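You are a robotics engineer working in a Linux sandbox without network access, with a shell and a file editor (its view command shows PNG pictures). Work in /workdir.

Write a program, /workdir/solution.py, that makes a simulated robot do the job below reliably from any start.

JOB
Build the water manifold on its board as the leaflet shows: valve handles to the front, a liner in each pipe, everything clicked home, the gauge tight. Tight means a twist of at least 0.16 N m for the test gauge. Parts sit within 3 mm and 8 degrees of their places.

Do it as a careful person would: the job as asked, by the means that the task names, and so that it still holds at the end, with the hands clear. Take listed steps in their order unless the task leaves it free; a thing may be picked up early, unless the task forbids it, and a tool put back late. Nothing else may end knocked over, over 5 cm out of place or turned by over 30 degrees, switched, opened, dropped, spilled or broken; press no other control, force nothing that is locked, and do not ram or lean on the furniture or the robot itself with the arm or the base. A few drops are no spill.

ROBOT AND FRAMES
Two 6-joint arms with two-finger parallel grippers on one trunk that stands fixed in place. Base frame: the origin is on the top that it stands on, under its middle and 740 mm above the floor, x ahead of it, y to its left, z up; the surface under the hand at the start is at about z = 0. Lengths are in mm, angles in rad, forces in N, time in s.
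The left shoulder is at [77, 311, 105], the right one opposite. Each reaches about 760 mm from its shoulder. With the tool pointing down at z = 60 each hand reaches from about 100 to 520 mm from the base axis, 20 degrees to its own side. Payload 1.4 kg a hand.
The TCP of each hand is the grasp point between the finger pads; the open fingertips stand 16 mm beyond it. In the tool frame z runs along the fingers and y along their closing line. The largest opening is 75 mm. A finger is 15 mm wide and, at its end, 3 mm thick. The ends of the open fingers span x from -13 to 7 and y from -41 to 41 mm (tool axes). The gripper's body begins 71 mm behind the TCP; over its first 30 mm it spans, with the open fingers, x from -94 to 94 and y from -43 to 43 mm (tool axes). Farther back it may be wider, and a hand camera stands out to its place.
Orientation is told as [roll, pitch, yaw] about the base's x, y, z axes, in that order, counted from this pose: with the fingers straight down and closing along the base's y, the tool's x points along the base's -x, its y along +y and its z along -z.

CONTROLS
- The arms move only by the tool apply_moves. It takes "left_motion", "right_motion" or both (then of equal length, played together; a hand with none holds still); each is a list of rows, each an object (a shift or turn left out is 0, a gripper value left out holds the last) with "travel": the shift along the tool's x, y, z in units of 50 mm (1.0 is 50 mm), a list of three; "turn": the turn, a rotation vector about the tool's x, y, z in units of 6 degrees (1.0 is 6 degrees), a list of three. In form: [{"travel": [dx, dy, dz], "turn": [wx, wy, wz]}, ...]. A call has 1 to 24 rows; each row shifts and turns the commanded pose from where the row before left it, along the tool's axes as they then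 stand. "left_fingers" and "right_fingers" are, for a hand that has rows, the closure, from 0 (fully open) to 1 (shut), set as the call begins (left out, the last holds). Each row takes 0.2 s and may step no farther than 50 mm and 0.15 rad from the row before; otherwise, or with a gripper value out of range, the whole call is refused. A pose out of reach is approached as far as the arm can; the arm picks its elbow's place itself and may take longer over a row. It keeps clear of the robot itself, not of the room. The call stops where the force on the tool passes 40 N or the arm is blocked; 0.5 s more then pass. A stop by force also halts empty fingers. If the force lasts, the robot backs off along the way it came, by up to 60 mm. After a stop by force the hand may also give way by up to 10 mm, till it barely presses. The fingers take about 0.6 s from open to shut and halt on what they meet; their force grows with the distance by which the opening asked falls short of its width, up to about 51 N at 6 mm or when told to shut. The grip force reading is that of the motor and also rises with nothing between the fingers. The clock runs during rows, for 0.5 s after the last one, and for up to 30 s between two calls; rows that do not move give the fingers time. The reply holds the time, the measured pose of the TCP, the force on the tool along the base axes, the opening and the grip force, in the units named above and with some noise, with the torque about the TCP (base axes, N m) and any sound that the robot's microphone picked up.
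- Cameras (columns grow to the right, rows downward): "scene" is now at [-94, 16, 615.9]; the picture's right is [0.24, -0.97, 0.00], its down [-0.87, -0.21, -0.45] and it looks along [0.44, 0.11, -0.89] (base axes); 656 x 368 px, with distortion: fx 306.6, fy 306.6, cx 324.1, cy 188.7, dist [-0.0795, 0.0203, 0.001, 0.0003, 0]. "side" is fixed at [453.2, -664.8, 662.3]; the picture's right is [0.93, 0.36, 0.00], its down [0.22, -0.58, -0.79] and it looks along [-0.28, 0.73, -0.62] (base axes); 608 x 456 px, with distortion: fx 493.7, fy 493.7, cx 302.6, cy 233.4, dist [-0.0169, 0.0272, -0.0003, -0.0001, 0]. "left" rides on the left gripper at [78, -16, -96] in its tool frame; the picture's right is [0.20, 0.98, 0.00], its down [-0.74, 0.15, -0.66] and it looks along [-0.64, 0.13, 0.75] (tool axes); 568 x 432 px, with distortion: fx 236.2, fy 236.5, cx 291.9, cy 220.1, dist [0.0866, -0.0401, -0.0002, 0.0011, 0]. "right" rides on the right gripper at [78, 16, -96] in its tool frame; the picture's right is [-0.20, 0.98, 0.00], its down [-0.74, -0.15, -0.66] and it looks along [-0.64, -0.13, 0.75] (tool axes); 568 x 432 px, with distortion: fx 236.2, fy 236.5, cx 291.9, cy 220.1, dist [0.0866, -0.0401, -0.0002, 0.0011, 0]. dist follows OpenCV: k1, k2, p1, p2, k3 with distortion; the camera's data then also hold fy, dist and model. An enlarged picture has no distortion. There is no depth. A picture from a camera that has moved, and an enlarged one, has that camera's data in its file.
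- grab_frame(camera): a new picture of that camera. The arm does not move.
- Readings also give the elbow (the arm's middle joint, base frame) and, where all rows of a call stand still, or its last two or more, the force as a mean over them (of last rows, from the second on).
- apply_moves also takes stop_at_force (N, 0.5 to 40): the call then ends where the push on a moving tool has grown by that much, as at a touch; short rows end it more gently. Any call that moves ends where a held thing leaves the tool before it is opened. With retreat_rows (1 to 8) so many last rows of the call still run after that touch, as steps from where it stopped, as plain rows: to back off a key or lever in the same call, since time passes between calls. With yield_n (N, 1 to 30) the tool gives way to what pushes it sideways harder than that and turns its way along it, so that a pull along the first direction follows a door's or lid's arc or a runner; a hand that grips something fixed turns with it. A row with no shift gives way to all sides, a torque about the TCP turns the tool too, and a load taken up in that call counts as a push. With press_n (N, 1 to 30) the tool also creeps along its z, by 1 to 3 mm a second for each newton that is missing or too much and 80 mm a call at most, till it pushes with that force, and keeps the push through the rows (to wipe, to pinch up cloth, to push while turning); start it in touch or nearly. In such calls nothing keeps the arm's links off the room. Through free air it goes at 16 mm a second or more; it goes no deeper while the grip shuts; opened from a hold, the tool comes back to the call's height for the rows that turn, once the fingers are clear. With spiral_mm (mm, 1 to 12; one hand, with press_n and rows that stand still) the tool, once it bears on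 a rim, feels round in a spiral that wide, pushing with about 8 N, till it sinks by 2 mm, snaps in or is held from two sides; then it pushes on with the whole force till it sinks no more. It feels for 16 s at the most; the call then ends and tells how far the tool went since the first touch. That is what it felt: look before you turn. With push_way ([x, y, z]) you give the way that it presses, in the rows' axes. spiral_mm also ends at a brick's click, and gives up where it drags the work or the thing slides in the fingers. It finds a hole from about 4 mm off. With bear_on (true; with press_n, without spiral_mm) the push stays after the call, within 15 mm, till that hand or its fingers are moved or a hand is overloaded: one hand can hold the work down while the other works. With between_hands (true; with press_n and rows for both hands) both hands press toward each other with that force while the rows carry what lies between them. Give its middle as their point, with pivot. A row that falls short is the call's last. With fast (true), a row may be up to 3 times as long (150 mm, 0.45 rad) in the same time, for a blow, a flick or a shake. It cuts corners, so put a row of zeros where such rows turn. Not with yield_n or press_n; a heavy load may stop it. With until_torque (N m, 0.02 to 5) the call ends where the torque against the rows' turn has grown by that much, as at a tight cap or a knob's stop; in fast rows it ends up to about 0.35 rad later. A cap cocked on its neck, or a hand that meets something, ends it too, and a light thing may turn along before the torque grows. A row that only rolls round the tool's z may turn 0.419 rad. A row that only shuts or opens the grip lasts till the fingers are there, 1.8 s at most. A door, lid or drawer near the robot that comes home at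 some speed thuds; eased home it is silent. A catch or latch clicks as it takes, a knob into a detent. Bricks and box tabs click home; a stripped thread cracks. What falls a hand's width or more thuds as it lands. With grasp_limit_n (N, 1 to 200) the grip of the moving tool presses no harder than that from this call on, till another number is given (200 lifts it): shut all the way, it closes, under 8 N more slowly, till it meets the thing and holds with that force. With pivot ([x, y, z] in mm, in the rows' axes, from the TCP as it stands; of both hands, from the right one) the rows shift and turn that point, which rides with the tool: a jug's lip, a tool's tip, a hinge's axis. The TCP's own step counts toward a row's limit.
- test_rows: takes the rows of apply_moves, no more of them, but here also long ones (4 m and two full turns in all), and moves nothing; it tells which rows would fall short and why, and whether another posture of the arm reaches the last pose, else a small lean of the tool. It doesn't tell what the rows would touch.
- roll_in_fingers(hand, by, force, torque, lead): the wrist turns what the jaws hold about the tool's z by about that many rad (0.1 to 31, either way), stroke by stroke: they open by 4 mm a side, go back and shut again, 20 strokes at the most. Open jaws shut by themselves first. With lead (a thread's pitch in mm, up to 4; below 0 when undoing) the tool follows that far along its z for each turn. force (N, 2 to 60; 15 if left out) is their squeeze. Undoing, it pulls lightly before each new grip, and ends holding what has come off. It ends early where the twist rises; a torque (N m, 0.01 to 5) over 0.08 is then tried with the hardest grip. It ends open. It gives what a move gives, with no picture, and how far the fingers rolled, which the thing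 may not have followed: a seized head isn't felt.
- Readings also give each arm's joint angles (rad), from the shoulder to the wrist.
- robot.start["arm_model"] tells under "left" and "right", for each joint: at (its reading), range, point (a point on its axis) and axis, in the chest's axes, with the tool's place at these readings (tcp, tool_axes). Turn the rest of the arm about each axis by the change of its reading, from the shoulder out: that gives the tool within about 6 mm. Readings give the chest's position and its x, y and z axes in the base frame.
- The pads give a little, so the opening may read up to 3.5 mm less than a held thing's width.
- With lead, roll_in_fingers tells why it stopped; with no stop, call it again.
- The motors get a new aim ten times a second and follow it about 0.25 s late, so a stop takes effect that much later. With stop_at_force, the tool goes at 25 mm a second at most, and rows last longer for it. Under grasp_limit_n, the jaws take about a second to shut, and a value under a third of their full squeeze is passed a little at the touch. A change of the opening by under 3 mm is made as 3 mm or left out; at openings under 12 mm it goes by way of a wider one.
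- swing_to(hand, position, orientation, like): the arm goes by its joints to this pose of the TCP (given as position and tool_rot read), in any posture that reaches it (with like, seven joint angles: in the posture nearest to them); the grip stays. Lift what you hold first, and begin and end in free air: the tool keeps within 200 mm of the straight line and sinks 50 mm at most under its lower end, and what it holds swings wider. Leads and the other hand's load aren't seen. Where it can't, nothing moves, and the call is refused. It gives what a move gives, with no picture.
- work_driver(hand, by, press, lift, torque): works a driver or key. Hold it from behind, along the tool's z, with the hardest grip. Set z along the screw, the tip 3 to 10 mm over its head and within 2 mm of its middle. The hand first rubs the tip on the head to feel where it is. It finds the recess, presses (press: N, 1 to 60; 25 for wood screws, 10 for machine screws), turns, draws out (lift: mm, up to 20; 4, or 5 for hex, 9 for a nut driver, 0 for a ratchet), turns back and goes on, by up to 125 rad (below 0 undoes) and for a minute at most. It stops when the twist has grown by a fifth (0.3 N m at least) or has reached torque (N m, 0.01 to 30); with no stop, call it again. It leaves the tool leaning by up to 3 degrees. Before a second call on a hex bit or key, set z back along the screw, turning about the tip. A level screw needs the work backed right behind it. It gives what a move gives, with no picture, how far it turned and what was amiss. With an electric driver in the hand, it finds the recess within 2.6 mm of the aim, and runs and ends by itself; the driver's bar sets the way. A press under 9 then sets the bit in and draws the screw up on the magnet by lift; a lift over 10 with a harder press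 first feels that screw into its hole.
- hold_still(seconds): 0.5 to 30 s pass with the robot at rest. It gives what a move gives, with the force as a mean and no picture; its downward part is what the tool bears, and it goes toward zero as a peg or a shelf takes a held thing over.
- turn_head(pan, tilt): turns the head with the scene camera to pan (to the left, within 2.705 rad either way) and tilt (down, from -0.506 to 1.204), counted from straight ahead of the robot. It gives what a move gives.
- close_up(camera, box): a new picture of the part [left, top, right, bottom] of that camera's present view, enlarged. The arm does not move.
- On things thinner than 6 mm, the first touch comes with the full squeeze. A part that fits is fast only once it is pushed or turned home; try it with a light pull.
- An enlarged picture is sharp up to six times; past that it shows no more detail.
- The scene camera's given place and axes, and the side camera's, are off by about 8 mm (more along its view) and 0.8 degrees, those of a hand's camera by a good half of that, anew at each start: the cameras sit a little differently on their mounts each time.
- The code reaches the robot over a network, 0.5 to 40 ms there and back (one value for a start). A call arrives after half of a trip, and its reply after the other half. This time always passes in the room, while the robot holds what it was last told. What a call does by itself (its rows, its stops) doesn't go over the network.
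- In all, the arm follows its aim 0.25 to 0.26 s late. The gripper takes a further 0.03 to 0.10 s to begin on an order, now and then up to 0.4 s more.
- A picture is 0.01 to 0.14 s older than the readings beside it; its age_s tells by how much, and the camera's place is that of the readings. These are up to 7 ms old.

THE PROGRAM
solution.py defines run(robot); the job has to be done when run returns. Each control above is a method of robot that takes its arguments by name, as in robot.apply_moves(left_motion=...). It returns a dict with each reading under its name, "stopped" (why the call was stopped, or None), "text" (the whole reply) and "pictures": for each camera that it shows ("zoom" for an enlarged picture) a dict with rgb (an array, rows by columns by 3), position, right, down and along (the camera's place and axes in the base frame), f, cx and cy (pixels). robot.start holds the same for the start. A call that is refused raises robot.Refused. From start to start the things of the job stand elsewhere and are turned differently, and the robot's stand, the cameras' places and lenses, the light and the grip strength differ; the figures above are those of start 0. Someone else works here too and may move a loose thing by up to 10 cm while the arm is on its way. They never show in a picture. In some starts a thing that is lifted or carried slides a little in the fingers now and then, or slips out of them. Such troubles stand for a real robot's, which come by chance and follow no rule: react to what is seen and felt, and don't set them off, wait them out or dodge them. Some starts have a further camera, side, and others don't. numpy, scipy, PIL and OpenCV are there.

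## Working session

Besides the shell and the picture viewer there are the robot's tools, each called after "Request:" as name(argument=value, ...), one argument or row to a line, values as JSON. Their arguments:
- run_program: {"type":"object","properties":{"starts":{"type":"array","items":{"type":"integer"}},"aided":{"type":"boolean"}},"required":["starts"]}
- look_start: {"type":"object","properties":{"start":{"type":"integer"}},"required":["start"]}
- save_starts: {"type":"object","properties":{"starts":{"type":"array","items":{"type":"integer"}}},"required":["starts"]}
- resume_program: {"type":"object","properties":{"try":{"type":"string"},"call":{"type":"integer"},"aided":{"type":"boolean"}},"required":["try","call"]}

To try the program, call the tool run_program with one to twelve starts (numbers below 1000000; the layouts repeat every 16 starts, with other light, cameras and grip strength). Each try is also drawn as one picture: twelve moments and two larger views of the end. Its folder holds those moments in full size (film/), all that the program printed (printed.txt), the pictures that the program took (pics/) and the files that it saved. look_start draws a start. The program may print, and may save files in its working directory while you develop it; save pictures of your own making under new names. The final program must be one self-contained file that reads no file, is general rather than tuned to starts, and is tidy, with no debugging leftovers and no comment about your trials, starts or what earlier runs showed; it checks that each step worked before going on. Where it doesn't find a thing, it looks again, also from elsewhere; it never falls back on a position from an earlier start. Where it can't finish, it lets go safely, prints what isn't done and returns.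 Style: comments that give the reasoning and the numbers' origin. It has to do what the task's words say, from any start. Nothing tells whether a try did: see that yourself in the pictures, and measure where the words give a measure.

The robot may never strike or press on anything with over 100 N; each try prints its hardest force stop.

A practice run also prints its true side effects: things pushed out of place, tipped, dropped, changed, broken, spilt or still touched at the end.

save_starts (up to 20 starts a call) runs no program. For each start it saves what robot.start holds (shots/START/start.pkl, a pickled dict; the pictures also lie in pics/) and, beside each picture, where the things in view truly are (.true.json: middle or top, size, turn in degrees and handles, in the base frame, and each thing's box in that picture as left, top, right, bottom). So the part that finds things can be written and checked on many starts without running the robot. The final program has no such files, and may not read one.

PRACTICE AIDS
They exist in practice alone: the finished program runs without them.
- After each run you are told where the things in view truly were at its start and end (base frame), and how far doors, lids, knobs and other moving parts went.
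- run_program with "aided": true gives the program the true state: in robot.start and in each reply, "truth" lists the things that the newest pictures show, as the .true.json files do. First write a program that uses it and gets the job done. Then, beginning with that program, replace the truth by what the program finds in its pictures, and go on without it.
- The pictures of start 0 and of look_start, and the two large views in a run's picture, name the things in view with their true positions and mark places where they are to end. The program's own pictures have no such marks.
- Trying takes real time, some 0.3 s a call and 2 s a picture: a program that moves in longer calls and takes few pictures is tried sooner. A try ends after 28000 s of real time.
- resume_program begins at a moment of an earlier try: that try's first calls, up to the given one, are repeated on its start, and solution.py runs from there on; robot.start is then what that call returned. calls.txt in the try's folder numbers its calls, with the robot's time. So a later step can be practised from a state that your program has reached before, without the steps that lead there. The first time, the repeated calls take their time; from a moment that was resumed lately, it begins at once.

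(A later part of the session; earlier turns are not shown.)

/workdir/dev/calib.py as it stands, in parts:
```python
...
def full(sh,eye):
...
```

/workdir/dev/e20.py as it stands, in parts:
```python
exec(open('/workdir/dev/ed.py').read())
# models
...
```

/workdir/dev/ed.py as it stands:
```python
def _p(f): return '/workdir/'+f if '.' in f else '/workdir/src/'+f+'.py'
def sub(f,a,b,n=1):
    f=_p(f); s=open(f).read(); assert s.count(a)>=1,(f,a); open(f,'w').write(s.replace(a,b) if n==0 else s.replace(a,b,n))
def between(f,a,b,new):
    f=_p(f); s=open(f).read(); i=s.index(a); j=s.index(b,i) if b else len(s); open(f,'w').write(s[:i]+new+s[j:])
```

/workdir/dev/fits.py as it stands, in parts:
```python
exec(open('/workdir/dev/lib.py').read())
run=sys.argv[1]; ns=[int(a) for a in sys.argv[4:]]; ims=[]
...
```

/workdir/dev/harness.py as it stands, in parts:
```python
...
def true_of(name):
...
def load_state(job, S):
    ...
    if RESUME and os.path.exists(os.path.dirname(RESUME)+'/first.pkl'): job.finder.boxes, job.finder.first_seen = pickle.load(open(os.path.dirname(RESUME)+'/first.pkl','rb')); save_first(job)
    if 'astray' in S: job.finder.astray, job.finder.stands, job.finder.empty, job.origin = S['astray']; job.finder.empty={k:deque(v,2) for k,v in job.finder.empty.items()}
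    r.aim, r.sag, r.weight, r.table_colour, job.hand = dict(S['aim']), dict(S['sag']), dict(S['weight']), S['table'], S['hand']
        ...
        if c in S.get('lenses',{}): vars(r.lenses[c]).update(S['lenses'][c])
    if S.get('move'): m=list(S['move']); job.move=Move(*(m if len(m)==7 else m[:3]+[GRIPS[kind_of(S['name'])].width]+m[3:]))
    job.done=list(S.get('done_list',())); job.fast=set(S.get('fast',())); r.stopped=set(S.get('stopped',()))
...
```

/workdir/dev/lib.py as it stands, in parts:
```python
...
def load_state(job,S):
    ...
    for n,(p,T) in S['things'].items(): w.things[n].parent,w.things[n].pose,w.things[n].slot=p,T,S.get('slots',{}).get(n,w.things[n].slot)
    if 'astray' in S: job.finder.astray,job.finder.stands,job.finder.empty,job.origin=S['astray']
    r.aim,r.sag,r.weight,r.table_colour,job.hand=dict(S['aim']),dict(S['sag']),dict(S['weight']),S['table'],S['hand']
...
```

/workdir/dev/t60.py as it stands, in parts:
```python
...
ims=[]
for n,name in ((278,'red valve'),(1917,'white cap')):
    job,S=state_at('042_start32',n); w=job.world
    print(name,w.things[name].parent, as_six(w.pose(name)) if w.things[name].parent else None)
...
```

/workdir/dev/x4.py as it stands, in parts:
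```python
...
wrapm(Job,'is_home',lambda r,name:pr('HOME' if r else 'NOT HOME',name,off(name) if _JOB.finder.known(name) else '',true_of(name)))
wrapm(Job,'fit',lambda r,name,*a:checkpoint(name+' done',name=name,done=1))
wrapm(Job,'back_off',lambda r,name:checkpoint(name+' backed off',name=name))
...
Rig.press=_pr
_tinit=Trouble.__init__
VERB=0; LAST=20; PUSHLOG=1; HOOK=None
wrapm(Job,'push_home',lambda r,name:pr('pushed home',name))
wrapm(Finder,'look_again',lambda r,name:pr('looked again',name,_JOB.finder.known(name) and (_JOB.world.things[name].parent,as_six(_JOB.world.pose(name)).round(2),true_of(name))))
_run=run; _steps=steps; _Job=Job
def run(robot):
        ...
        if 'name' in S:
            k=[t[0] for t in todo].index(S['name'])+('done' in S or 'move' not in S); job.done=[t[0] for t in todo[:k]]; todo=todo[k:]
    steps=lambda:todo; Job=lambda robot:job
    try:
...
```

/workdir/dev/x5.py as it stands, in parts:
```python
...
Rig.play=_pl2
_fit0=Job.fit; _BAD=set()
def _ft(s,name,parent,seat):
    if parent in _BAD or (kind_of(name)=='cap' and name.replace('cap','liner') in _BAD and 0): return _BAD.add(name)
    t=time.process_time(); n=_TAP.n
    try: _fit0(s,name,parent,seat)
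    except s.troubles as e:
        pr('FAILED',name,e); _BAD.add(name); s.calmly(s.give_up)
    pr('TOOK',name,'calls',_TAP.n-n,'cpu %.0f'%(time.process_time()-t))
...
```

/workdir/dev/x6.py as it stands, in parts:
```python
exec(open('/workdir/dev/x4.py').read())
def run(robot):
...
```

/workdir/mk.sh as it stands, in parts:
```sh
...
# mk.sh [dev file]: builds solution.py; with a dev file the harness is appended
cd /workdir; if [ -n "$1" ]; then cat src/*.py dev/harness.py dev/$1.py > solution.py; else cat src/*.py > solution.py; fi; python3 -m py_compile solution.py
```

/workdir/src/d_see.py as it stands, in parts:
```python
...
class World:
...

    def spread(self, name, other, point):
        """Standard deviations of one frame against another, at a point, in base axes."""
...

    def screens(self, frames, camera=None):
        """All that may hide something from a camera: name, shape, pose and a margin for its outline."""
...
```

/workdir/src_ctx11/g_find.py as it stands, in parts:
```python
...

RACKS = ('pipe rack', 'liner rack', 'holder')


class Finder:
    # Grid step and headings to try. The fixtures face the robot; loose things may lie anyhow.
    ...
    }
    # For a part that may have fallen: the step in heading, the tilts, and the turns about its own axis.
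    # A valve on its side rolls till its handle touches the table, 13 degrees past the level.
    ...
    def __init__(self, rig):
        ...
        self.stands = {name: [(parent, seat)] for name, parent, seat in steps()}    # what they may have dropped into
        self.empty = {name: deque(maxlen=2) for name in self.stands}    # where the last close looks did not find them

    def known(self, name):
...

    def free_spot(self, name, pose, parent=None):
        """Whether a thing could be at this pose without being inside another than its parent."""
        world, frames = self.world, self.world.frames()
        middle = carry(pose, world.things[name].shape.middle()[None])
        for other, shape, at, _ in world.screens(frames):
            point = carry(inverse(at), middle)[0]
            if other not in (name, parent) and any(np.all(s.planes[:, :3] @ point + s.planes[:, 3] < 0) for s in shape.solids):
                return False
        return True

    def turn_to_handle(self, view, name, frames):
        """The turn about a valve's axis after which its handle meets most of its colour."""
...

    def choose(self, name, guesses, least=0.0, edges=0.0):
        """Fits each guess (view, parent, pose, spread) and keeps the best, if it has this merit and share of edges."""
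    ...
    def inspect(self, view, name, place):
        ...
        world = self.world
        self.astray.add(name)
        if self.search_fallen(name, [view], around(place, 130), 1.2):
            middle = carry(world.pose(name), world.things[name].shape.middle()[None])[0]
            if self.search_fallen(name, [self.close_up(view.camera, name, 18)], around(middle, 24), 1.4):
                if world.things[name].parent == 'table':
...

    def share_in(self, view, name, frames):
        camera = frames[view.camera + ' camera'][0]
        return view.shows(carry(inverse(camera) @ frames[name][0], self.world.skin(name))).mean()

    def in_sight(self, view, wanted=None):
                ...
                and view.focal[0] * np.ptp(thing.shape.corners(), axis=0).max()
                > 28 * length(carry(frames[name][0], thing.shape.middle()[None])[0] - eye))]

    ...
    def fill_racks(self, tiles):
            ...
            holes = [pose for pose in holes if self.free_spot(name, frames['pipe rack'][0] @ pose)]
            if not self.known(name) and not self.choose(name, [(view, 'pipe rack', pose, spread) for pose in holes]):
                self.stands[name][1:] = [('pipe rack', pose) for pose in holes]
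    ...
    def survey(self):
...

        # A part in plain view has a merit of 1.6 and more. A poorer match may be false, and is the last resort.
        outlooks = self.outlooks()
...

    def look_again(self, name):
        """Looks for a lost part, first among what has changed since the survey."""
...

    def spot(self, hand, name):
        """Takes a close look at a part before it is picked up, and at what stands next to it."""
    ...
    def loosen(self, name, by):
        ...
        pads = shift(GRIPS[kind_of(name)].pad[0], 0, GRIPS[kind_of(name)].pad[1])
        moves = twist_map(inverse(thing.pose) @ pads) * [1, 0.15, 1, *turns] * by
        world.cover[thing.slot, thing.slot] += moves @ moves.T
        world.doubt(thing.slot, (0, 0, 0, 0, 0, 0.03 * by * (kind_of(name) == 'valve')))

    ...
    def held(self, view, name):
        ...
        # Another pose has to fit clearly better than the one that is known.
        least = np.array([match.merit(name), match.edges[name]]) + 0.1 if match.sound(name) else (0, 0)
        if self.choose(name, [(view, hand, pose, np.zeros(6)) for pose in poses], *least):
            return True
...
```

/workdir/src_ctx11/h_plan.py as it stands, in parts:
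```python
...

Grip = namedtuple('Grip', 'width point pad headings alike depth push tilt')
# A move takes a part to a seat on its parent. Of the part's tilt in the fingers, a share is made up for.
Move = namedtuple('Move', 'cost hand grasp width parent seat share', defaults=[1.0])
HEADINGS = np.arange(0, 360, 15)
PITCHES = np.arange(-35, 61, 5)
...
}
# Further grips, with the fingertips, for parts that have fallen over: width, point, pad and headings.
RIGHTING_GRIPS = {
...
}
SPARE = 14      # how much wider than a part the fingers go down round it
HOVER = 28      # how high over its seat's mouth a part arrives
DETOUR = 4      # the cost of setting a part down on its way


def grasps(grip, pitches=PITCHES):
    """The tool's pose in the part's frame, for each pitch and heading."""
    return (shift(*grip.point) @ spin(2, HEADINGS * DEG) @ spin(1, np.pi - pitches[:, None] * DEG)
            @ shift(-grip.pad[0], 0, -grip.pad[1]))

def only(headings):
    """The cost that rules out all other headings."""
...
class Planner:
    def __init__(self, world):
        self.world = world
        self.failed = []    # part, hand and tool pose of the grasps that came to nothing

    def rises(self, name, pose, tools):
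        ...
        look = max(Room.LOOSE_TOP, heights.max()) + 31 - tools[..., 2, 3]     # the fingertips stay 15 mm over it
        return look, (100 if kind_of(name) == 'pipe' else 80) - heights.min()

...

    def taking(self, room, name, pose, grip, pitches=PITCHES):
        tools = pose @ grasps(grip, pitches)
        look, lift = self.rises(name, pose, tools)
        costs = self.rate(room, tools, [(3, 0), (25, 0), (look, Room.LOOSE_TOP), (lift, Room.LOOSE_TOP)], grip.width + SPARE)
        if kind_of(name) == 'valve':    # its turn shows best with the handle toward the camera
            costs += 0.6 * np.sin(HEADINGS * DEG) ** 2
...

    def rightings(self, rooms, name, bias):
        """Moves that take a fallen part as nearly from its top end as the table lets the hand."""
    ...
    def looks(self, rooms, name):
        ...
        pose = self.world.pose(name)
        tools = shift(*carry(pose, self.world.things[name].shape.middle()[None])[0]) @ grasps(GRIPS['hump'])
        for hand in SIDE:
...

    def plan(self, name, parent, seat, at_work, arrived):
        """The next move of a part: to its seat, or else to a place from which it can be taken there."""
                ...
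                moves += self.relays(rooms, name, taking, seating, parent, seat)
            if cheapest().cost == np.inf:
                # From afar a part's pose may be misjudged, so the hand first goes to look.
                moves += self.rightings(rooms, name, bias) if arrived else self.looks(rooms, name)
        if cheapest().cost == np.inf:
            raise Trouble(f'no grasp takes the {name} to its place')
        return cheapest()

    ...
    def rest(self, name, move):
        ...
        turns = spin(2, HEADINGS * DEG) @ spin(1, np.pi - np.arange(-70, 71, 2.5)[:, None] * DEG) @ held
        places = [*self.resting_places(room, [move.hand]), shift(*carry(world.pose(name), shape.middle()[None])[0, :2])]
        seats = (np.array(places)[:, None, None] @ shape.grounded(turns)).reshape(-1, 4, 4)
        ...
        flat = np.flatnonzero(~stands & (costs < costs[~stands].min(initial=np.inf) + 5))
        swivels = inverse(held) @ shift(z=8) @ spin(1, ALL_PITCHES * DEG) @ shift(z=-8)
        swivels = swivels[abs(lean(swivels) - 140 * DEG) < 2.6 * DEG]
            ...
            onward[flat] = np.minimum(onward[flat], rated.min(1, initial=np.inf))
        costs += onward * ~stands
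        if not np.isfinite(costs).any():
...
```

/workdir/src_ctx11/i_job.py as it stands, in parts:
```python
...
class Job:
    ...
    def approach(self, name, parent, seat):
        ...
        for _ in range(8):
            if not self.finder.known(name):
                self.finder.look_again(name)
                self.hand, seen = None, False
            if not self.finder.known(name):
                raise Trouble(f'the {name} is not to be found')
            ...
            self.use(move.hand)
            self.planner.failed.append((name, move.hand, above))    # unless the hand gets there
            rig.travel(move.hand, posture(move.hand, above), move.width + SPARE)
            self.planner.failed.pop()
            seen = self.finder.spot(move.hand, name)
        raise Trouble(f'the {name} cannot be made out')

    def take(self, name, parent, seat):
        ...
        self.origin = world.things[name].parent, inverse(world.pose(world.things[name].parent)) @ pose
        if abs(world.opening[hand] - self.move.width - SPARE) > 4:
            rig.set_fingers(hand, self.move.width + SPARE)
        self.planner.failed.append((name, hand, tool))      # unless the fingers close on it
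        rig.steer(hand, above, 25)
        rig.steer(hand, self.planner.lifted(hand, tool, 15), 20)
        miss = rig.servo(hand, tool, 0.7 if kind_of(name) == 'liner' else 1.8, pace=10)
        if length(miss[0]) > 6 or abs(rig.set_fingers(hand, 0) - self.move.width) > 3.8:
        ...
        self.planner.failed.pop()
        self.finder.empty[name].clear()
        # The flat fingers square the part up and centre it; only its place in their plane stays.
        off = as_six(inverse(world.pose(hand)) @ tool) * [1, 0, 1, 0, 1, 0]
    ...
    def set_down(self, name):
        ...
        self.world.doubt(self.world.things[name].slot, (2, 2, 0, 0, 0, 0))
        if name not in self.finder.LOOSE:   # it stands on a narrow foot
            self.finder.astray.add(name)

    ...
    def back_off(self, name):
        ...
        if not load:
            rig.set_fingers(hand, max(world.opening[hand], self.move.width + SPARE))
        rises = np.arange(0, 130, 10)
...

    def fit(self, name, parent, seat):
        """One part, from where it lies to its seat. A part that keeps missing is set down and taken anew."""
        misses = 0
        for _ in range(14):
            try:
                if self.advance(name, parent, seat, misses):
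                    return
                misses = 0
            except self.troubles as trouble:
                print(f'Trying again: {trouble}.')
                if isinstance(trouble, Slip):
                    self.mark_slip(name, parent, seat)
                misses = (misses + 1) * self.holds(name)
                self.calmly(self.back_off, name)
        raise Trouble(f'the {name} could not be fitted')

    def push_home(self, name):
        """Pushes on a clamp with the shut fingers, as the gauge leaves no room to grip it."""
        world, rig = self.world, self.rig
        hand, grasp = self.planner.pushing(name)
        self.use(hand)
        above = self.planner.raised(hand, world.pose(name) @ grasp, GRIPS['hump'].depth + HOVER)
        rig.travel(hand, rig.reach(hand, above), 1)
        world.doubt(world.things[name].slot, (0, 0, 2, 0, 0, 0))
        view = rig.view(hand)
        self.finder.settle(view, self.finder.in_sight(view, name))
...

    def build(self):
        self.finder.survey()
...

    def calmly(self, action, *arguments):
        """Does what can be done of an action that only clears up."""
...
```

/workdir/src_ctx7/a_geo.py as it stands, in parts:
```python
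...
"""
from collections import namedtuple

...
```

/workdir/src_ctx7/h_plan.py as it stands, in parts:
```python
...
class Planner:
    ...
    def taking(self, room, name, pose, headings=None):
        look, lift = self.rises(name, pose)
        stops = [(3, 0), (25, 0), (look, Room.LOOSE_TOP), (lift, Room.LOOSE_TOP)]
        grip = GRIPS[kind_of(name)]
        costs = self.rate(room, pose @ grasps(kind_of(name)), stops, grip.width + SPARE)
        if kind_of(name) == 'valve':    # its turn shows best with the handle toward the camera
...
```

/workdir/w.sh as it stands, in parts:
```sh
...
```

```bash
cd /workdir && cat > dev/e21.py <<'EOF'
exec(open('/workdir/dev/ed.py').read())
between('d_see',"    def spread(self, name, other, point):","    def screens(","")
sub('g_find',"carry(pose, world.things[name].shape.middle()[None])","world.things[name].shape.middle(pose)[None]")
sub('g_find',"self.world.skin(name)","self.world.things[name].shape.skin(16)")
sub('g_find',"carry(frames[name][0], thing.shape.middle()[None])[0]","thing.shape.middle(frames[name][0])")
sub('g_find',"carry(world.pose(name), world.things[name].shape.middle()[None])[0]\n        loose","world.middle(name)\n        loose")
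sub('h_plan',"carry(pose, self.world.things[name].shape.middle()[None])[0]","self.world.middle(name)")
sub('h_plan',"carry(world.pose(name), shape.middle()[None])[0, :2]","world.middle(name)[:2]")
sub('g_find',"""RACKS = ('pipe rack', 'liner rack', 'holder')
""","""RACKS = ('pipe rack', 'liner rack', 'holder')
# A guess at a thing's pose on a parent that has held up in a view, and where its middle then is.
Lead = namedtuple('Lead', 'merit match parent pose place')
""")
between('g_find',"    # For a part that may have fallen","    LOOSE =",'''    # For a part that may have fallen: the step in heading, the tilts at which it rests on a flat top,
    # and the turns about its own axis. A valve on its side rolls till its handle touches the table.
    FALLS = {
        'bar': (4, (0, 90), (0, 180)), 'clamp': (15, (0, 90, 162), (0, 90)), 'valve': (15, (0, 90, 180), (0, 103, 257)),
        'gauge': (24, (52, 90, 180), (0,)), 'cap': (24, (0, 90, 180), (0,)), 'pipe': (10, (0, 90), (0,)),
        'liner': (24, (0, 84, 180), (0,)),
    }
    LEANINGS = (0, 25, 50, 70, 110, 135, 160)   # further tilts, of a part that leans on something
    SURE = 1.6      # the merit that a part in plain view reaches
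''')
sub('g_find',"""        self.empty = {name: deque(maxlen=2) for name in self.stands}    # where the last close looks did not find them
""","""        self.hunts = {}         # for each lost part, the leads that are still to be followed
        self.empty = {name: [] for name in self.stands}     # where close looks did not find them
""")
between('g_find',"    def free_spot(","    def turn_to_handle",'''    def free_spot(self, name, pose, parent=None):
        """Whether a thing could be at this pose without being inside another than its parent, or a cap's liner."""
        middle = self.world.things[name].shape.middle(pose)
        for other, shape, at, _ in self.world.screens(self.world.frames()):
            if other not in (name, parent) and (kind_of(name), kind_of(other)) != ('cap', 'liner'):
                point = inverse(at) @ np.r_[middle, 1]
                if any(np.all(solid.planes @ point < 0) for solid in shape.solids):
                    return False
        return True

''')
between('g_find',"    def choose(","    def share_in(",'''    def leads(self, name, guesses, edges=0.0, odd=0.0):
        """Fits each guess (view, parent, pose, spread), and returns those that meet this share of their edges.

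        Guesses at odd poses have so much less merit, and have to fit better.
        """
        world, thing, leads = self.world, self.world.things[name], []
        for view, parent, pose, spread in guesses:
            match = self.try_pose(name, view, parent, pose, spread)
            if kind_of(name) == 'valve' and parent == 'table' and abs(pose[2, 2]) > 0.8 and match.good(name):
                turn = self.turn_to_handle(view, name, world.frames(match.state))
                pose = pose @ spin(2, match.state[thing.slot][5]) @ turn
                match = self.try_pose(name, view, parent, pose, (*spread[:5], 0.06))
            if (match.good(name) or (parent in SIDE and match.sound(name))) and match.edges[name] > edges + odd / 2:
                fitted = world.frames(match.state)[name][0]
                if self.free_spot(name, fitted, parent):
                    leads.append(Lead(match.merit(name) - odd, match, parent, pose, thing.shape.middle(fitted)))
        thing.parent = None
        return leads

    def choose(self, name, leads, least=0.0):
        """Takes the best lead for true, if it has this merit."""
        best = max(leads, key=lambda lead: lead.merit, default=None)
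        if best is None or best.merit <= least:
            return False
        self.world.things[name].parent, self.world.things[name].pose = best.parent, best.pose
        self.world.accept(best.match)
        return True

    def candidates(self, name, views, places, turns, count, unheeded=()):
        """The views and poses that score best for a thing, away from the unheeded things."""
        world = self.world
        world.things[name].parent = None
        found = [(score, view, pose) for view in views
                 for score, pose in world.scan(world.without(view, unheeded), world.things[name].shape, places, turns,
                                               self.GRIDS[kind_of(name)][0], count + 1)
                 if self.free_spot(name, pose)]
        found.sort(key=lambda entry: -entry[0])
        return [(view, pose) for score, view, pose in found[:count] if score > 0.75 * found[0][0]]

    def search(self, name, views, region, least=0.0):
        """Looks for a thing that stands upright somewhere in a region of the table."""
        step, yaws = self.GRIDS[kind_of(name)]
        places = grid(region, step) + GAUGE_REST * (name == 'gauge') * UP
        # The place is left wide open, so that it does not pull on the camera's errors.
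        spread = (4 * step, 4 * step, 0.1, 0.002, 0.002, (yaws[1] - yaws[0]) * DEG if len(yaws) > 1 else 0)
        count = 12 if name == 'white cap' else 4    # any bright patch of the table passes for white
        found = self.candidates(name, views, places, spin(2, np.array(yaws) * DEG), count)
        return self.choose(name, self.leads(name, [(view, 'table', pose, spread) for view, pose in found]), least)

    def fallen(self, name, views, region, edges=0.0):
        """Leads to a part that has dropped into its rack or seat, onto the bare table, or else anyhow on anything low."""
        world, shape, kind = self.world, self.world.things[name].shape, kind_of(name)
        pace, rests, rolls = self.FALLS[kind]

        def turns(tilts):
            counts = np.int32(360 / pace * np.sin(np.array(tilts) * DEG) ** shape.is_round) + 1
            return shape.grounded(np.concatenate([spin(2, np.arange(n) * 2 * np.pi / n) @ spin(1, tilt * DEG) @ spin(2, roll * DEG)
                                                  for tilt, n in zip(tilts, counts) for roll in rolls]))

        spread = (0.7, 0.7, 3, 0.02, 0.02, 0.3 * (kind == 'valve'))
        leads = self.leads(name, [(view, *stand, spread) for stand in self.stands[name] for view in views], edges, 0.15)
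        places = grid(region, self.GRIDS[kind][0])
        places[:, 2] = Room(world, 'left', [name, 'leaflet', *SIDE]).tops(places)
        # Bits of other things pass for parts, and most of all the leaflet's pictures.
        for tilts, top, unheeded in ((rests, 1, [*world.things, *SIDE]),
                                     ({*rests, *self.LEANINGS[:2 if kind == 'bar' else None]}, 60, ['leaflet', *SIDE])):
            for view, pose in self.candidates(name, views, places[places[:, 2] < top], turns(sorted(tilts)), 10, unheeded):
                leans, raised = round(lean(pose) / DEG) not in rests, carry(pose, shape.corners())[:, 2].min() > 1
                spread = (7, 7, 7, 0.2, 0.2, 0.2) if leans else (7, 7, 1.5, 0.06, 0.06, 0.2)
                leads += self.leads(name, [(view, 'table', pose, spread)], edges, 0.15 * leans + 0.15 * raised)
            if any(lead.merit > self.SURE and not self.was_empty(name, lead.place) for lead in leads):
                break
        return leads

    def was_empty(self, name, place):
        return any(length(place - other) < 30 for other in self.empty[name])

    def inspect(self, view, name, place):
        """Makes out how a part lies near a place: in a hand's whole view, then in an enlarged picture."""
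        world = self.world
        self.astray.add(name)
        leads = [lead for lead in self.fallen(name, [view], around(place, 130))
                 if not self.was_empty(name, lead.place) or length(lead.place - place) < 30]
        if self.choose(name, leads, 1.2):
            # Enlarged, a part meets over 70 % of its edges; a shiny valve some fewer.
            middle, close = world.middle(name), self.close_up(view.camera, name, 18)
            if self.choose(name, self.fallen(name, [close], around(middle, 24), 0.6 if kind_of(name) == 'valve' else 0.68), 1.3):
                if world.things[name].parent == 'table':
                    # One picture gives its distance poorly, but it has to touch what it lies on.
                    points = carry(world.pose(name), world.things[name].shape.skin(5))
                    tops = Room(world, 'left', [name, *SIDE]).tops(points)
                    lowest = np.argmin(points[:, 2] - tops)
                    if abs(points[lowest, 2] - tops[lowest]) < 6:
                        world.observe_height(name, points[lowest], tops[lowest])
                return True
            self.empty[name].append(middle)
        self.empty[name].append(place)
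        return False

''')
sub('g_find',"not self.choose(name, [(view, 'pipe rack', pose, spread) for pose in holes]):","not self.choose(name, self.leads(name, [(view, 'pipe rack', pose, spread) for pose in holes])):")
sub('g_find',"        # A part in plain view has a merit of 1.6 and more. A poorer match may be false, and is the last resort.","        # A match that falls well short of a sure one may be false, and is the last resort.")
between('g_find',"    def look_again(","    def spot(",'''    def hunt(self, name):
        """Leads to a lost part from one view after another: sure ones at once, the others at the end."""
        others = []
        for whole, tiles in self.outlooks():
            # What has changed since the survey comes first.
            for views in [[whole]] if name == 'bar' or whole.camera in SIDE else [
                    [tile.changed_since(earlier) for tile, earlier in zip(tiles, self.first_seen)], tiles]:
                leads = sorted(self.fallen(name, views, self.table_area()), key=lambda lead: -lead.merit)
                yield from (lead for lead in leads if lead.merit > self.SURE)
                others += [lead._replace(match=None) for lead in leads if lead.merit > 1.15]
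        yield from sorted(others, key=lambda lead: -lead.merit)

    def look_again(self, name):
        """Takes a lost part to be at the next lead that has not been followed. When they run out, it starts afresh."""
        self.astray.add(name)
        for hand in SIDE:
            self.rig.park(hand)
        leads = self.hunts.setdefault(name, self.hunt(name))
        lead = next((lead for lead in leads if not self.was_empty(name, lead.place)), None)
        for hand in SIDE:
            self.rig.park(hand)
        if lead is None:
            self.end_hunt(name)
            raise Trouble(f'the {name} is not to be found')
        aside = (lead.place - self.world.things[name].shape.middle(lead.pose)) * (lead.parent == 'table')
        self.world.put(name, lead.parent, shift(*aside) @ lead.pose, (3, 3, 1, 0.02, 0.02, 0.1))

    def end_hunt(self, name):
        self.hunts.pop(name, None)
        self.empty[name].clear()

''')
sub('g_find',"""        least = np.array([match.merit(name), match.edges[name]]) + 0.1 if match.sound(name) else (0, 0)
        if self.choose(name, [(view, hand, pose, np.zeros(6)) for pose in poses], *least):""","""        least, edges = np.array([match.merit(name), match.edges[name]]) + 0.1 if match.sound(name) else (0, 0)
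        if self.choose(name, self.leads(name, [(view, hand, pose, np.zeros(6)) for pose in poses], edges), least):""")
sub('g_find',"""        moves = twist_map(inverse(thing.pose) @ pads) * [1, 0.15, 1, *turns] * by
        world.cover[thing.slot, thing.slot] += moves @ moves.T
""","""        world.doubt(thing.slot, by * np.array([1, 0.15, 1, *turns]), inverse(thing.pose) @ pads)
""")
# job
sub('i_job',"""            if not self.finder.known(name):
                raise Trouble(f'the {name} is not to be found')
""","")
sub('i_job',"""                self.finder.look_again(name)
                self.hand, seen = None, False
""","""                self.use(None)
                self.finder.look_again(name)
                seen = False
""")
sub('g_find',"""        self.astray.add(name)
        for hand in SIDE:
            self.rig.park(hand)
        leads = self.hunts""","""        self.astray.add(name)
        leads = self.hunts""")
sub('i_job',"        self.finder.empty[name].clear()\n","        self.finder.end_hunt(name)\n        self.finder.astray.discard(name)\n")
sub('i_job',"""        if name not in self.finder.LOOSE:   # it stands on a narrow foot
""","""        if name not in self.finder.LOOSE or lean(self.move.seat) > 0.1:     # it may roll, or fall off its narrow foot
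""")
sub('h_plan',"return look, (100 if kind_of(name) == 'pipe' else 80) - heights.min()","return look, max(25, (100 if kind_of(name) == 'pipe' else 80) - heights.min())")
EOF
python3 dev/e21.py; head -22 src/a_geo.py; cat dev/t50.py | head -40; ls dev
```

```text
"""Builds the water manifold of the leaflet with two soft arms.

The arms' readings are off by more than the parts' fits allow, so every move that matters is
aimed by sight. One Kalman filter holds the poses of all things together with the errors of the
arms and of the camera mounts; each picture refines it by matching the edges of simple models.
Lengths are in mm, angles in rad, forces in N.
"""
from collections import deque, namedtuple
from copy import copy

import cv2
import numpy as np
from scipy.sparse.csgraph import dijkstra
from scipy.spatial import ConvexHull

UP = np.array([0.0, 0.0, 1.0])
DEG = np.pi / 180


class Trouble(Exception):
    """A step that cannot be finished."""

from lib import *
R='039_start29'; name='white valve'
def rep(job,ok,t,tag):
    w=job.world
    if not ok: print(tag,'NONE %.0fs'%(time.time()-t)); return
    T=w.pose(name); m=last['m']; print(tag,carry(T,w.things[name].shape.middle()[None])[0].round(),'tilt %.0f roll %.0f'%(lean(T)/DEG,np.arcsin(T[2,0])/DEG),'%d/%d/%d'%(100*m.shown[name],100*m.edges[name],100*m.colour[name]),'%.2f %.0fs'%(m.merit(name),time.time()-t),flush=True)
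last={}; acc=World.accept
def a(s,m): acc(s,m); last['m']=m
World.accept=a
for n,place,r in ((288,(371,342),130),(289,(382,249),24),(301,(377,246),130),(302,(377,246),24),(327,(379,248),130),(342,(384,220),130),(343,(384,220),24),(349,(384,220),130),(388,(358,201),130),(409,(394,218),130)):
    job,view=view_at(R,n); F=job.finder; F.stands={name:[]}; t=time.time()
    rep(job,F.search_fallen(name,[view],around(place,r),1.2),t,n)
boxes,first=pickle.load(open(rundir(R)+'/first.pkl','rb'))
for n in (298,339,360,427):
    job,_=view_at(R,n); F=job.finder; F.stands={name:[]}; t=time.time()
    tiles=[View('scene',pic(R,i),job.rig.table_colour['scene']).changed_since(e) for i,e in zip(range(n-5,n+1),first)]
    rep(job,F.search_fallen(name,tiles,F.table_area(),1.2),t,n)
armerr.pkl
calib.py
calib_draw.pkl
calib_out.pkl
calib_par.py
cd.py
crops.py
e1.py
e20.py
e21.py
ed.py
fits.py
harness.py
lib.py
mksnap.py
show.py
snap.py
snap_010.pkl
snap_011.pkl
snap_024.pkl
snap_025.pkl
snap_026_start1.pkl
snap_026_start6.pkl
snaps1.pkl
snaps2.pkl
t1.py
t10.py
t11.py
t12.py
t13.py
t14.py
t15.py
t16.py
t17.py
t18.py
t19.py
t2.py
t20.py
t21.py
t22.py
t23.py
t24.py
t25.py
t26.py
t27.py
t28.py
t29.py
t3.py
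t30.py
t31.py
t32.py
t33.py
t4.py
t40.py
t41.py
t42.py
t43.py
t44.py
t45.py
t46.py
t47.py
t48.py
t49.py
t5.py
t50.py
t51.py
t52.py
t6.py
t60.py
t61.py
t62.py
t7.py
t8.py
t9.py
tr.py
x1.py
x10.py
x11.py
x2.py
x3.py
x4.py
x5.py
x6.py
x7.py
x8.py
x9.py
z.py
```

```bash
cd /workdir && cat > dev/e22.py <<'EOF'
exec(open('/workdir/dev/ed.py').read())
sub('g_find',"""                others += [lead._replace(match=None) for lead in leads if lead.merit > 1.15]
        yield from sorted(others, key=lambda lead: -lead.merit)
""","""                others += [lead._replace(match=None) for lead in leads if lead.merit > 1.15]
        others.sort(key=lambda lead: -lead.merit)
        yield from islice((lead for lead in others if not self.was_empty(name, lead.place)), 4)
""")
sub('g_find',"sure ones at once, the others at the end.","sure ones at once, the best others at the end.")
sub('a_geo',"from copy import copy\n","from copy import copy\nfrom itertools import groupby, islice\n")
sub('a_geo',"from collections import deque, namedtuple","from collections import namedtuple")
# planner
between('h_plan',"Grip = namedtuple(","HEADINGS =",'''SPARE = 14      # how much wider than a part the fingers go down round it
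HOVER = 28      # how high over its seat's mouth a part arrives
DETOUR = 4      # the cost of setting a part down on its way

Grip = namedtuple('Grip', 'width point pad headings alike depth push tilt endwise', defaults=[(0,), 0, 0, 0, False])
# A move takes a part to a seat on its parent. Of the part's tilt in the fingers, a share is made up for.
Move = namedtuple('Move', 'cost hand grasp width parent seat share spare', defaults=[1.0, SPARE])
''')
between('h_plan',"# Further grips, with the fingertips","def only(",'''# Further grips, with the fingertips, for parts that have fallen over. Those that close on a part's
# two ends cannot right it, but get it out of a tight place.
RIGHTING_GRIPS = {
    'bar': [Grip(15.4, (0, STUB_Y['blue'], 43), (0, 10.5), (0, 180))],
    'clamp': [Grip(24, (0, 0, 6), (0, 10.5), (0, 180)), Grip(59.6, (0, 0, 7), (0, 10), (90, 270))],
    'gauge': [Grip(50, (0, 0, 31), (0, 8), HEADINGS), Grip(45, (0, 0, 22.5), (0, 5), (0, 180), endwise=True)],
    'valve': [Grip(26, (0, 0, 12), (0, 8), (0, 180)), Grip(26, (0, 0, 52), (0, 8), (0, 180)),
              Grip(38, (-6, 0, 50), (0, 9), (75, 90, 105, 255, 270, 285))],
    'pipe': [Grip(15.6, (0, 0, z), (1, 10.5), HEADINGS) for z in (18, 42, 66)],
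    'liner': [Grip(11.7, (0, 0, 8), (0, 10.5), HEADINGS), Grip(19.6, (0, 0, 9.8), (1, 11), (0, 180), endwise=True)],
    'cap': [Grip(25, (0, 0, 15), (0, 8), HEADINGS), Grip(30.3, (0, 0, 15.1), (0, 7), (0, 180), endwise=True)],
}


def grasps(grip, pitches=PITCHES):
    """The tool's pose in the part's frame, for each pitch and heading."""
    return (shift(*grip.point) @ spin(0, grip.endwise * np.pi / 2) @ spin(2, HEADINGS * DEG)
            @ spin(1, np.pi - pitches[:, None] * DEG) @ shift(-grip.pad[0], 0, -grip.pad[1]))


''')
sub('h_plan',"""    def taking(self, room, name, pose, grip, pitches=PITCHES):""","""    def taking(self, room, name, pose, grip, pitches=PITCHES, spare=SPARE):""")
sub('h_plan',"""        costs = self.rate(room, tools, [(3, 0), (25, 0), (look, Room.LOOSE_TOP), (lift, Room.LOOSE_TOP)], grip.width + SPARE)
""","""        stops = [(3, 0), (25, 0), (look, Room.LOOSE_TOP), (lift, Room.LOOSE_TOP)]
        costs = self.rate(room, tools, stops, grip.width + spare, 0, (spare / SPARE) ** 2)
""")
between('h_plan',"    def rightings(","    def plan(",'''    def rightings(self, rooms, name, bias, spare):
        """Moves that take a fallen part as nearly from its top end as the table lets the hand."""
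        for grip in [GRIPS[kind_of(name)], *RIGHTING_GRIPS[kind_of(name)]]:
            choice = grasps(grip, ALL_PITCHES)
            for hand in SIDE:
                costs = self.taking(rooms[hand], name, self.world.pose(name), grip, ALL_PITCHES, spare)
                costs += bias(hand, choice) + 30 * (1 if grip.endwise else abs(ALL_PITCHES[:, None]) / 180)
                yield Move(costs.min(), hand, choice.reshape(-1, 4, 4)[costs.argmin()], grip.width, 'table', None, spare=spare)

    def looks(self, rooms, name, bias):
        """Moves that only bring a hand over a part."""
        pose = self.world.pose(name)
        tools = shift(*self.world.middle(name)) @ grasps(GRIPS['hump'])
        for hand in SIDE:
            costs = self.rate(rooms[hand], tools, [(self.rises(name, pose, tools)[0], Room.LOOSE_TOP)], 60)
            costs += bias(hand, inverse(pose) @ tools) + abs(PITCHES[:, None]) / 30
            yield Move(costs.min(), hand, inverse(pose) @ tools.reshape(-1, 4, 4)[costs.argmin()], 60 - SPARE, 'table', None)

''')
sub('h_plan',"""            if cheapest().cost == np.inf:
                # From afar a part's pose may be misjudged, so the hand first goes to look.
                moves += self.rightings(rooms, name, bias) if arrived else self.looks(rooms, name)
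""","""            # From afar a part's pose may be misjudged, so the hand first goes to look.
            for spare in (SPARE, SPARE / 2):
                if cheapest().cost == np.inf:
                    moves += self.rightings(rooms, name, bias, spare) if arrived else self.looks(rooms, name, bias)
""")
between('h_plan',"        swivels = inverse(held)","        costs += onward",'''        pads = carry(tools[flat], 8 * UP[None])[:, 0]
        nexts = shift(*pads.T) @ spin(2, np.arctan2(seats[flat, 1, 2], seats[flat, 0, 2])) @ spin(1, 230 * DEG)
        nexts = nexts[:, None] @ spin(2, np.array([0, np.pi])) @ shift(z=-8)
        onward = np.full(len(seats), 10.0)
        for hand in SIDE:
            onward[flat] = np.minimum(onward[flat], self.setting_down(rooms[hand], nexts, move, 1.5).min(1))
''')
sub('h_plan',"self.failed = []    # part, hand and tool pose of the grasps that came to nothing","self.failed = []    # part, hand and tool pose of the looks and grasps that came to nothing")
# job
sub('i_job',"""            self.planner.failed.append((name, move.hand, above))    # unless the hand gets there
            rig.travel(move.hand, posture(move.hand, above), move.width + SPARE)
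            self.planner.failed.pop()
            seen = self.finder.spot(move.hand, name)
""","""            self.planner.failed.append((name, move.hand, above))    # unless the hand gets there and sees the part
            rig.travel(move.hand, posture(move.hand, above), move.width + move.spare)
            seen = self.finder.spot(move.hand, name)
            if seen:
                self.planner.failed.pop()
""")
sub('i_job',"""        if abs(world.opening[hand] - self.move.width - SPARE) > 4:
            rig.set_fingers(hand, self.move.width + SPARE)
""","""        if abs(world.opening[hand] - self.move.width - self.move.spare) > 4:
            rig.set_fingers(hand, self.move.width + self.move.spare)
""")
sub('i_job',"rig.servo(hand, tool, 0.7 if kind_of(name) == 'liner' else 1.8, pace=10)","rig.servo(hand, tool, 0.7 if kind_of(name) == 'liner' or self.move.spare < SPARE else 1.8, pace=10)")
sub('i_job',"""        self.planner.failed.pop()
        self.finder.end_hunt""","""        self.planner.failed.clear()
        self.finder.end_hunt""")
sub('i_job',"max(world.opening[hand], self.move.width + SPARE)","max(world.opening[hand], self.move.width + self.move.spare)")
between('i_job',"    def fit(self, name, parent, seat):","    def push_home",'''    def fit(self, name, parent, seat):
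        """One part, from where it lies to its seat. Tells whether that worked, and leaves the hand empty.

        A part that keeps missing is set down and taken anew.
        """
        misses = troubles = 0
        for _ in range(10):
            try:
                if self.advance(name, parent, seat, misses):
                    return True
                misses = 0
            except self.troubles as trouble:
                print(f'Trying again: {trouble}.')
                if isinstance(trouble, Slip):
                    self.mark_slip(name, parent, seat)
                misses, troubles = (misses + 1) * self.holds(name), troubles + 1
                self.calmly(self.back_off, name)
                if troubles > (7 if self.holds(name) else 3):
                    break
        if self.holds(name):
            self.move = self.planner.rest(name, self.move)
            self.set_down(name)
        return False

''')
between('i_job',"    def build(self):","    def calmly(",'''    def do_step(self, parts):
        """Fits the parts of one step. One that gives trouble waits, as its neighbours may be in its way."""
        for _ in range(len(parts) + 4):
            name, parent, seat = parts.pop(0)
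            if self.fit(name, parent, seat):
                self.done.append(name)
            else:
                if not parts and self.world.things[name].parent == 'table':
                    self.finder.forget(name)    # it may have been mistaken
                parts.append((name, parent, seat))
            # A sideways push on a tall part rolls the bar, which can lever a clamp off its catch.
            if self.rig.popped:
                self.rig.popped = False
                for clamp in (part for part in self.done if kind_of(part) == 'clamp'):
                    self.calmly(self.push_home, clamp)
            if not parts:
                return
        raise Trouble(f'the {parts[0][0]} could not be fitted')

    def build(self):
        self.finder.survey()
        for _, parts in groupby(steps(), lambda step: kind_of(step[0])):
            self.do_step(list(parts))

    def give_up(self):
        """Lets go of a part that could not be set down in the usual way, low over the table."""
        for name in [name for name, _, _ in steps() if self.holds(name)]:
            self.move = self.planner.rest(name, self.move)
            self.set_down(name)

''')
sub('g_find',"""    def end_hunt(self, name):""","""    def forget(self, name):
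        self.empty[name].append(self.world.middle(name))
        self.world.things[name].parent = None

    def end_hunt(self, name):""")
EOF
python3 dev/e22.py; ./mk.sh && echo ok
```

```text
ok
```

```bash
cd /workdir && cat > dev/e23.py <<'EOF'
exec(open('/workdir/dev/ed.py').read())
between('i_job',"    def fit(self, name, parent, seat):","    def push_home",'''    def fit(self, name, parent, seat):
        """Tries to get a part from where it lies to its seat. One that keeps missing is set down and taken anew."""
        misses = troubles = 0
        for _ in range(14):
            try:
                if self.advance(name, parent, seat, misses):
                    return True
                misses = 0
            except self.troubles as trouble:
                print(f'Trying again: {trouble}.')
                if isinstance(trouble, Slip):
                    self.mark_slip(name, parent, seat)
                misses, troubles = (misses + 1) * self.holds(name), troubles + 1
                self.calmly(self.back_off, name)
            if troubles > 3 and not self.holds(name):
                return False
        raise Trouble(f'the {name} could not be fitted')

''')
sub('i_job','''        """Lets go of a part that could not be set down in the usual way, low over the table."""
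''','')
EOF
python3 dev/e23.py; cat > dev/t63.py <<'EOF'
exec(open('/workdir/dev/lib.py').read())
seats={n:(p,s) for n,p,s in steps()}
for n,name in ((278,'red valve'),(1917,'white cap')):
    job,S=state_at('042_start32',n); w=job.world; t=time.time()
    try:
        m=job.planner.plan(name,*seats[name],'left',True); T=w.pose(name)@m.grasp
        print(name,m.hand,'%.1f'%m.cost,m.width,m.spare,'pitch',round(180-lean(m.grasp)/DEG),'lean',round(180-lean(T)/DEG),'%.1fs'%(time.time()-t))
        w.q[m.hand]=w.read_for(m.hand,posture(m.hand,shift(z=80)@T)); w.put(name,m.hand,inverse(m.grasp),np.zeros(6)); t=time.time()
        r=job.planner.rest(name,m); print(' rest',r.seat[:3,3],round(lean(r.seat)/DEG),'%.1fs'%(time.time()-t))
        w.put(name,'table',r.seat,np.zeros(6)); m=job.planner.plan(name,*seats[name],'left',True); print(' next',m.hand,'%.1f'%m.cost,m.parent,'pitch',round(180-lean(m.grasp)/DEG))
    except Trouble as e: print(name,e,'%.1fs'%(time.time()-t))
EOF
cat > dev/t64.py <<'EOF'
exec(open('/workdir/dev/lib.py').read())
for run in sys.argv[1:]:
    d=rundir(run); R=Replay(d); job=Job(R); t=time.time(); M={}
    ch=Finder.choose
    def c(s,name,leads,least=0.0):
        r=ch(s,name,leads,least)
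        if r: M[name]=max(l.merit for l in leads)
        return r
    Finder.choose=c
    job.finder.survey(); Finder.choose=ch
    old,S=state_at(run,int(sorted(glob.glob(d+'/state_*.pkl'))[0][-7:-4])); w,o=job.world,old.world
    bad=[]
    for n,th in w.things.items():
        if th.slot and (th.parent is None)!=(o.things[n].parent is None): bad.append((n,th.parent))
        elif th.slot and th.parent:
            e=as_six(inverse(o.pose(n))@w.pose(n))
            if length(e[:3])>2.5 or abs(e[5])>.2: bad.append((n,e.round(1)))
    print(run,'%.0fs'%(time.time()-t),' '.join('%.2f'%M.get(k,0) for k in [c+' cap' for c in OUTLETS]+['gauge']),bad,flush=True)
EOF
export OMP_NUM_THREADS=1; (python3 dev/t63.py; python3 dev/t64.py 037_start25 037_start27 037_start28) > /tmp/a.txt 2>&1 & python3 dev/t64.py 037_start29 037_start30 037_start31 034_start14 034_start9 2>&1 | tail -12; wait; cat /tmp/a.txt
```

```text
Traceback (most recent call last):
  File "/workdir/dev/t64.py", line 11, in <module>
    old,S=state_at(run,int(sorted(glob.glob(d+'/state_*.pkl'))[0][-7:-4])); w,o=job.world,old.world
                           ~~~~~~~~~~~~~~~~~~~~~~~~~~~~~~~~~~~^^^
IndexError: list index out of range
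red valve no grasp takes the red valve to its place 1.4s
white cap left 31.5 30.3 14 pitch 90 lean 2 0.6s
 rest [353.921 365.366  12.219] 90 1.6s
 next left 11.4 table pitch 55
Traceback (most recent call last):
  File "/workdir/dev/t64.py", line 11, in <module>
    old,S=state_at(run,int(sorted(glob.glob(d+'/state_*.pkl'))[0][-7:-4])); w,o=job.world,old.world
                           ~~~~~~~~~~~~~~~~~~~~~~~~~~~~~~~~~~~^^^
IndexError: list index out of range
```

```bash
cd /workdir && ls runs/037_start25 | grep -v fit_ | tr '\n' ' '; head -12 dev/t22.py | cut -c1-200; python3 - <<'EOF'
exec(open('/workdir/dev/ed.py').read())
sub('dev/t64.py',"old,S=state_at(run,int(sorted(glob.glob(d+'/state_*.pkl'))[0][-7:-4]));","old=Job(Replay(d)); load_state(old,pickle.load(open(d+'/surveyed.pkl','rb')));")
EOF
export OMP_NUM_THREADS=1; (python3 dev/t64.py 037_start25 037_start27 037_start28 034_start9) > /tmp/a.txt 2>&1 & python3 dev/t64.py 037_start29 037_start30 037_start31 034_start14 2>&1 | tail -12; wait; cat /tmp/a.txt
```

```text
calls.txt film.png log.pkl out.txt printed.txt solution.py surveyed.pkl exec(open('/workdir/dev/lib.py').read())
def load(run):
    d=rundir(run); S=pickle.load(open(d+'/surveyed.pkl','rb'))
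    class R: start=dict(pickle.load(open('/workdir/shots/0/start.pkl','rb')),pictures={}); Refused=KeyError
    job=Job(R); load_state(job,S); return job
if __name__=='__main__':
  for run in sys.argv[1:]:
    job=load(run); w=job.world; t=time.time(); out=[]; hand=None
    for name,parent,seat in steps():
        if not job.finder.known(name): out.append(name+' UNKNOWN'); w.put(name,parent,seat,np.zeros(6)); continue
        s=''
        for k in range(4):
  File "/workdir/src/g_find.py", line 313, in survey
    found = all_found(*first, 1.5) or any(all_found(*views, 1.5) for views in outlooks)
                                      ~~~^^^^^^^^^^^^^^^^^^^^^^^^^^^^^^^^^^^^^^^^^^^^^^
  File "/workdir/src/g_find.py", line 313, in <genexpr>
    found = all_found(*first, 1.5) or any(all_found(*views, 1.5) for views in outlooks)
                                                                              ^^^^^^^^
  File "/workdir/src/g_find.py", line 284, in outlooks
    view = rig.view(hand)
  File "/workdir/src/f_rig.py", line 170, in view
    picture = picture or self.call('grab_frame', camera=camera)['pictures'][camera]
                         ~~~~~~~~~~~~~~~~~~~~~~~~~~~~~~~~~~~~~~~~~~~~~~~~~~^^^^^^^^
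KeyError: 'right'
037_start25 32s 1.75 1.86 1.81 1.81 1.94 [('leaflet', array([ 3.5,  3.8,  0. , -0. , -0. , -0. ])), ('red cap', array([-206.8, -821.8,   -0. ,   -0. ,    0. ,    0. ]))]
037_start27 34s 1.92 1.88 1.87 1.91 1.96 []
037_start28 33s 1.88 1.96 1.94 1.83 1.94 []
Traceback (most recent call last):
  File "/workdir/dev/t64.py", line 10, in <module>
    job.finder.survey(); Finder.choose=ch
    ~~~~~~~~~~~~~~~~~^^
  File "/workdir/src/g_find.py", line 313, in survey
    found = all_found(*first, 1.5) or any(all_found(*views, 1.5) for views in outlooks)
                                      ~~~^^^^^^^^^^^^^^^^^^^^^^^^^^^^^^^^^^^^^^^^^^^^^^
  File "/workdir/src/g_find.py", line 313, in <genexpr>
    found = all_found(*first, 1.5) or any(all_found(*views, 1.5) for views in outlooks)
                                                                              ^^^^^^^^
  File "/workdir/src/g_find.py", line 284, in outlooks
    view = rig.view(hand)
  File "/workdir/src/f_rig.py", line 170, in view
    picture = picture or self.call('grab_frame', camera=camera)['pictures'][camera]
                         ~~~~~~~~~~~~~~~~~~~~~~~~~~~~~~~~~~~~~~~~~~~~~~~~~~^^^^^^^^
KeyError: 'right'
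```

```bash
cd /workdir && python3 - <<'EOF'
exec(open('/workdir/dev/ed.py').read())
sub('dev/t64.py',"    job.finder.survey(); Finder.choose=ch","    try: job.finder.survey()\n    except KeyError: print('no views')\n    Finder.choose=ch")
sub('dev/t64.py',"bad.append((n,e.round(1)))","bad.append((n,w.pose(n)[:2,3].round(),o.pose(n)[:2,3].round()))")
sub('dev/t64.py',"if th.slot and (th.parent is None)","if n in('holder','gauge'): continue\n        if th.slot and (th.parent is None)")
EOF
export OMP_NUM_THREADS=1; (python3 dev/t64.py 037_start25 034_start9 037_start31) > /tmp/a.txt 2>&1 & python3 dev/t64.py 037_start29 037_start30 034_start14 2>&1 | tail -12; wait; cat /tmp/a.txt; python3 - <<'EOF'
exec(open('/workdir/dev/lib.py').read())
job,S=state_at('039_start25',int(sorted(glob.glob(rundir('039_start25')+'/state_*.pkl'))[0][-7:-4])); print(job.world.pose('red cap')[:3,3])
EOF
```

```text
037_start29 31s 1.85 1.90 1.86 1.81 1.97 []
037_start30 33s 1.89 1.92 1.95 1.91 1.98 []
no views
034_start14 33s 1.88 0.00 1.93 1.94 2.00 []
037_start25 31s 1.75 1.86 1.81 1.81 1.94 [('leaflet', array([469.,  31.]), array([466.,  27.])), ('red cap', array([ 111., -452.]), array([318., 369.]))]
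no views
034_start9 28s 0.00 1.83 1.85 1.86 1.99 [('leaflet', array([461.,  39.]), array([457.,  35.]))]
037_start31 30s 1.91 1.90 1.84 1.82 1.98 []
[ 111.61  -457.818   -0.003]
```

```bash
cd /workdir && python3 - <<'EOF'
exec(open('/workdir/dev/ed.py').read())
sub('dev/harness.py',"{k:deque(v,2) for k,v in job.finder.empty.items()}","{k:[p for p in v if len(p)==3] for k,v in job.finder.empty.items()}")
sub('dev/harness.py',"Move(*(m if len(m)==7 else","Move(*(m if len(m)>=7 else")
for f in ('dev/x4.py','dev/x5.py'):
    sub(f,"wrapm(Job,'fit',lambda r,name,*a:checkpoint(name+' done',name=name,done=1))","wrapm(Job,'fit',lambda r,name,*a:checkpoint(name+' done',name=name,done=1) if r else pr('POSTPONED',name))")
    sub(f,"""            k=[t[0] for t in todo].index(S['name'])+('done' in S or 'move' not in S); job.done=[t[0] for t in todo[:k]]; todo=todo[k:]
""","""            k=[t[0] for t in _steps()].index(S['name']); job.done=[t[0] for t in todo[:k] if kind_of(t[0])!=kind_of(S['name']) or t[0] in job.done or ALLDONE]+[S['name']]*('done' in S)
            todo=sorted([t for t in todo if t[0] not in job.done],key=lambda t:t[0]!=S['name'])
""")
    sub(f,"VERB=0; LAST=20;","VERB=0; ALLDONE=0; LAST=20;")
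    sub(f,"as_six(_JOB.world.pose(name)).round(2),true_of(name))))","_JOB.world.middle(name).round(),'tilt %d'%(lean(_JOB.world.pose(name))/DEG),'cpu %d'%time.process_time(),true_of(name))))\nwrapm(Finder,'inspect',lambda r,v,name,p:pr('inspected',name,r and (_JOB.world.things[name].parent,_JOB.world.middle(name).round(),'tilt %d'%(lean(_JOB.world.pose(name))/DEG)),'cpu %d'%time.process_time()))")
between('dev/x5.py',"_fit0=Job.fit;",None,'''_fit0=Job.fit
def _ft(s,name,parent,seat):
    t=time.process_time(); n=_TAP.n
    try: return _fit0(s,name,parent,seat)
    finally: pr('TOOK',name,'calls',_TAP.n-n,'cpu %.0f'%(time.process_time()-t))
Job.fit=_ft
''')
sub('dev/harness.py',"_tinit=Trouble.__init__","") if '_tinit' in open('/workdir/dev/harness.py').read() else None
sub('dev/lib.py',"job.finder.empty,job.origin=S['astray']","job.finder.empty,job.origin=S['astray']; job.finder.empty={k:[p for p in v if len(p)==3] for k,v in job.finder.empty.items()}")
EOF
grep -n "close_up\|grab" runs/041_start29/calls.txt | awk '{print $1}' | cut -d: -f2 | tr '\n' ' ' | tail -c 500; echo; ./w.sh 041_start29 280 345 14
```

```text
5 7 8 9 10 11 12 13 16 23 25 28 36 44 46 53 55 57 61 73 75 82 84 88 96 108 110 118 120 122 128 200 202 209 211 215 223 235 237 244 246 250 258 271 273 275 277 288 289 291 292 299 301 315 316 318 319 326 328 341 342 349 351 353 358 370 
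285 plan white valve left 0.44 pitch 5 bar [381, 255, 12] yaw -53 tilt 90 est [370 342 33 ]
289 plan white valve left 14.98 pitch 80 table [381, 255, 12] yaw -53 tilt 90 est [381 250 11]
292 plan white valve left 15.51 pitch 85 table [381, 255, 12] yaw -53 tilt 90 est [380 249 13]
299 picked white valve width 38 
301 sight off [2 -3 47 -7 -2 7] [302, 480, 59] yaw -62 tilt 88 est [302 476 61]
313 plan white valve left 0.05 pitch 87 table [302, 483, 12] yaw -76 tilt 90 est [300 480 14]
316 plan white valve left 9.85 pitch 40 table [302, 483, 12] yaw -76 tilt 90 est [301 479 12]
319 plan white valve left 9.17 pitch 45 table [302, 483, 12] yaw -76 tilt 90 est [301 478 15 ]
326 picked white valve width 38 
328 sight off [6 -4 42 -30 -39 -19] [364, 303, 75] yaw -98 tilt 2 est [364 296 75]
339 plan white valve left 0.45 pitch 0 bar [365, 304, 33] yaw -98 tilt 0 est [360 300 33]
342 plan white valve left 0.56 pitch 0 bar [365, 304, 33] yaw -98 tilt 0 est [364 300 33]
```

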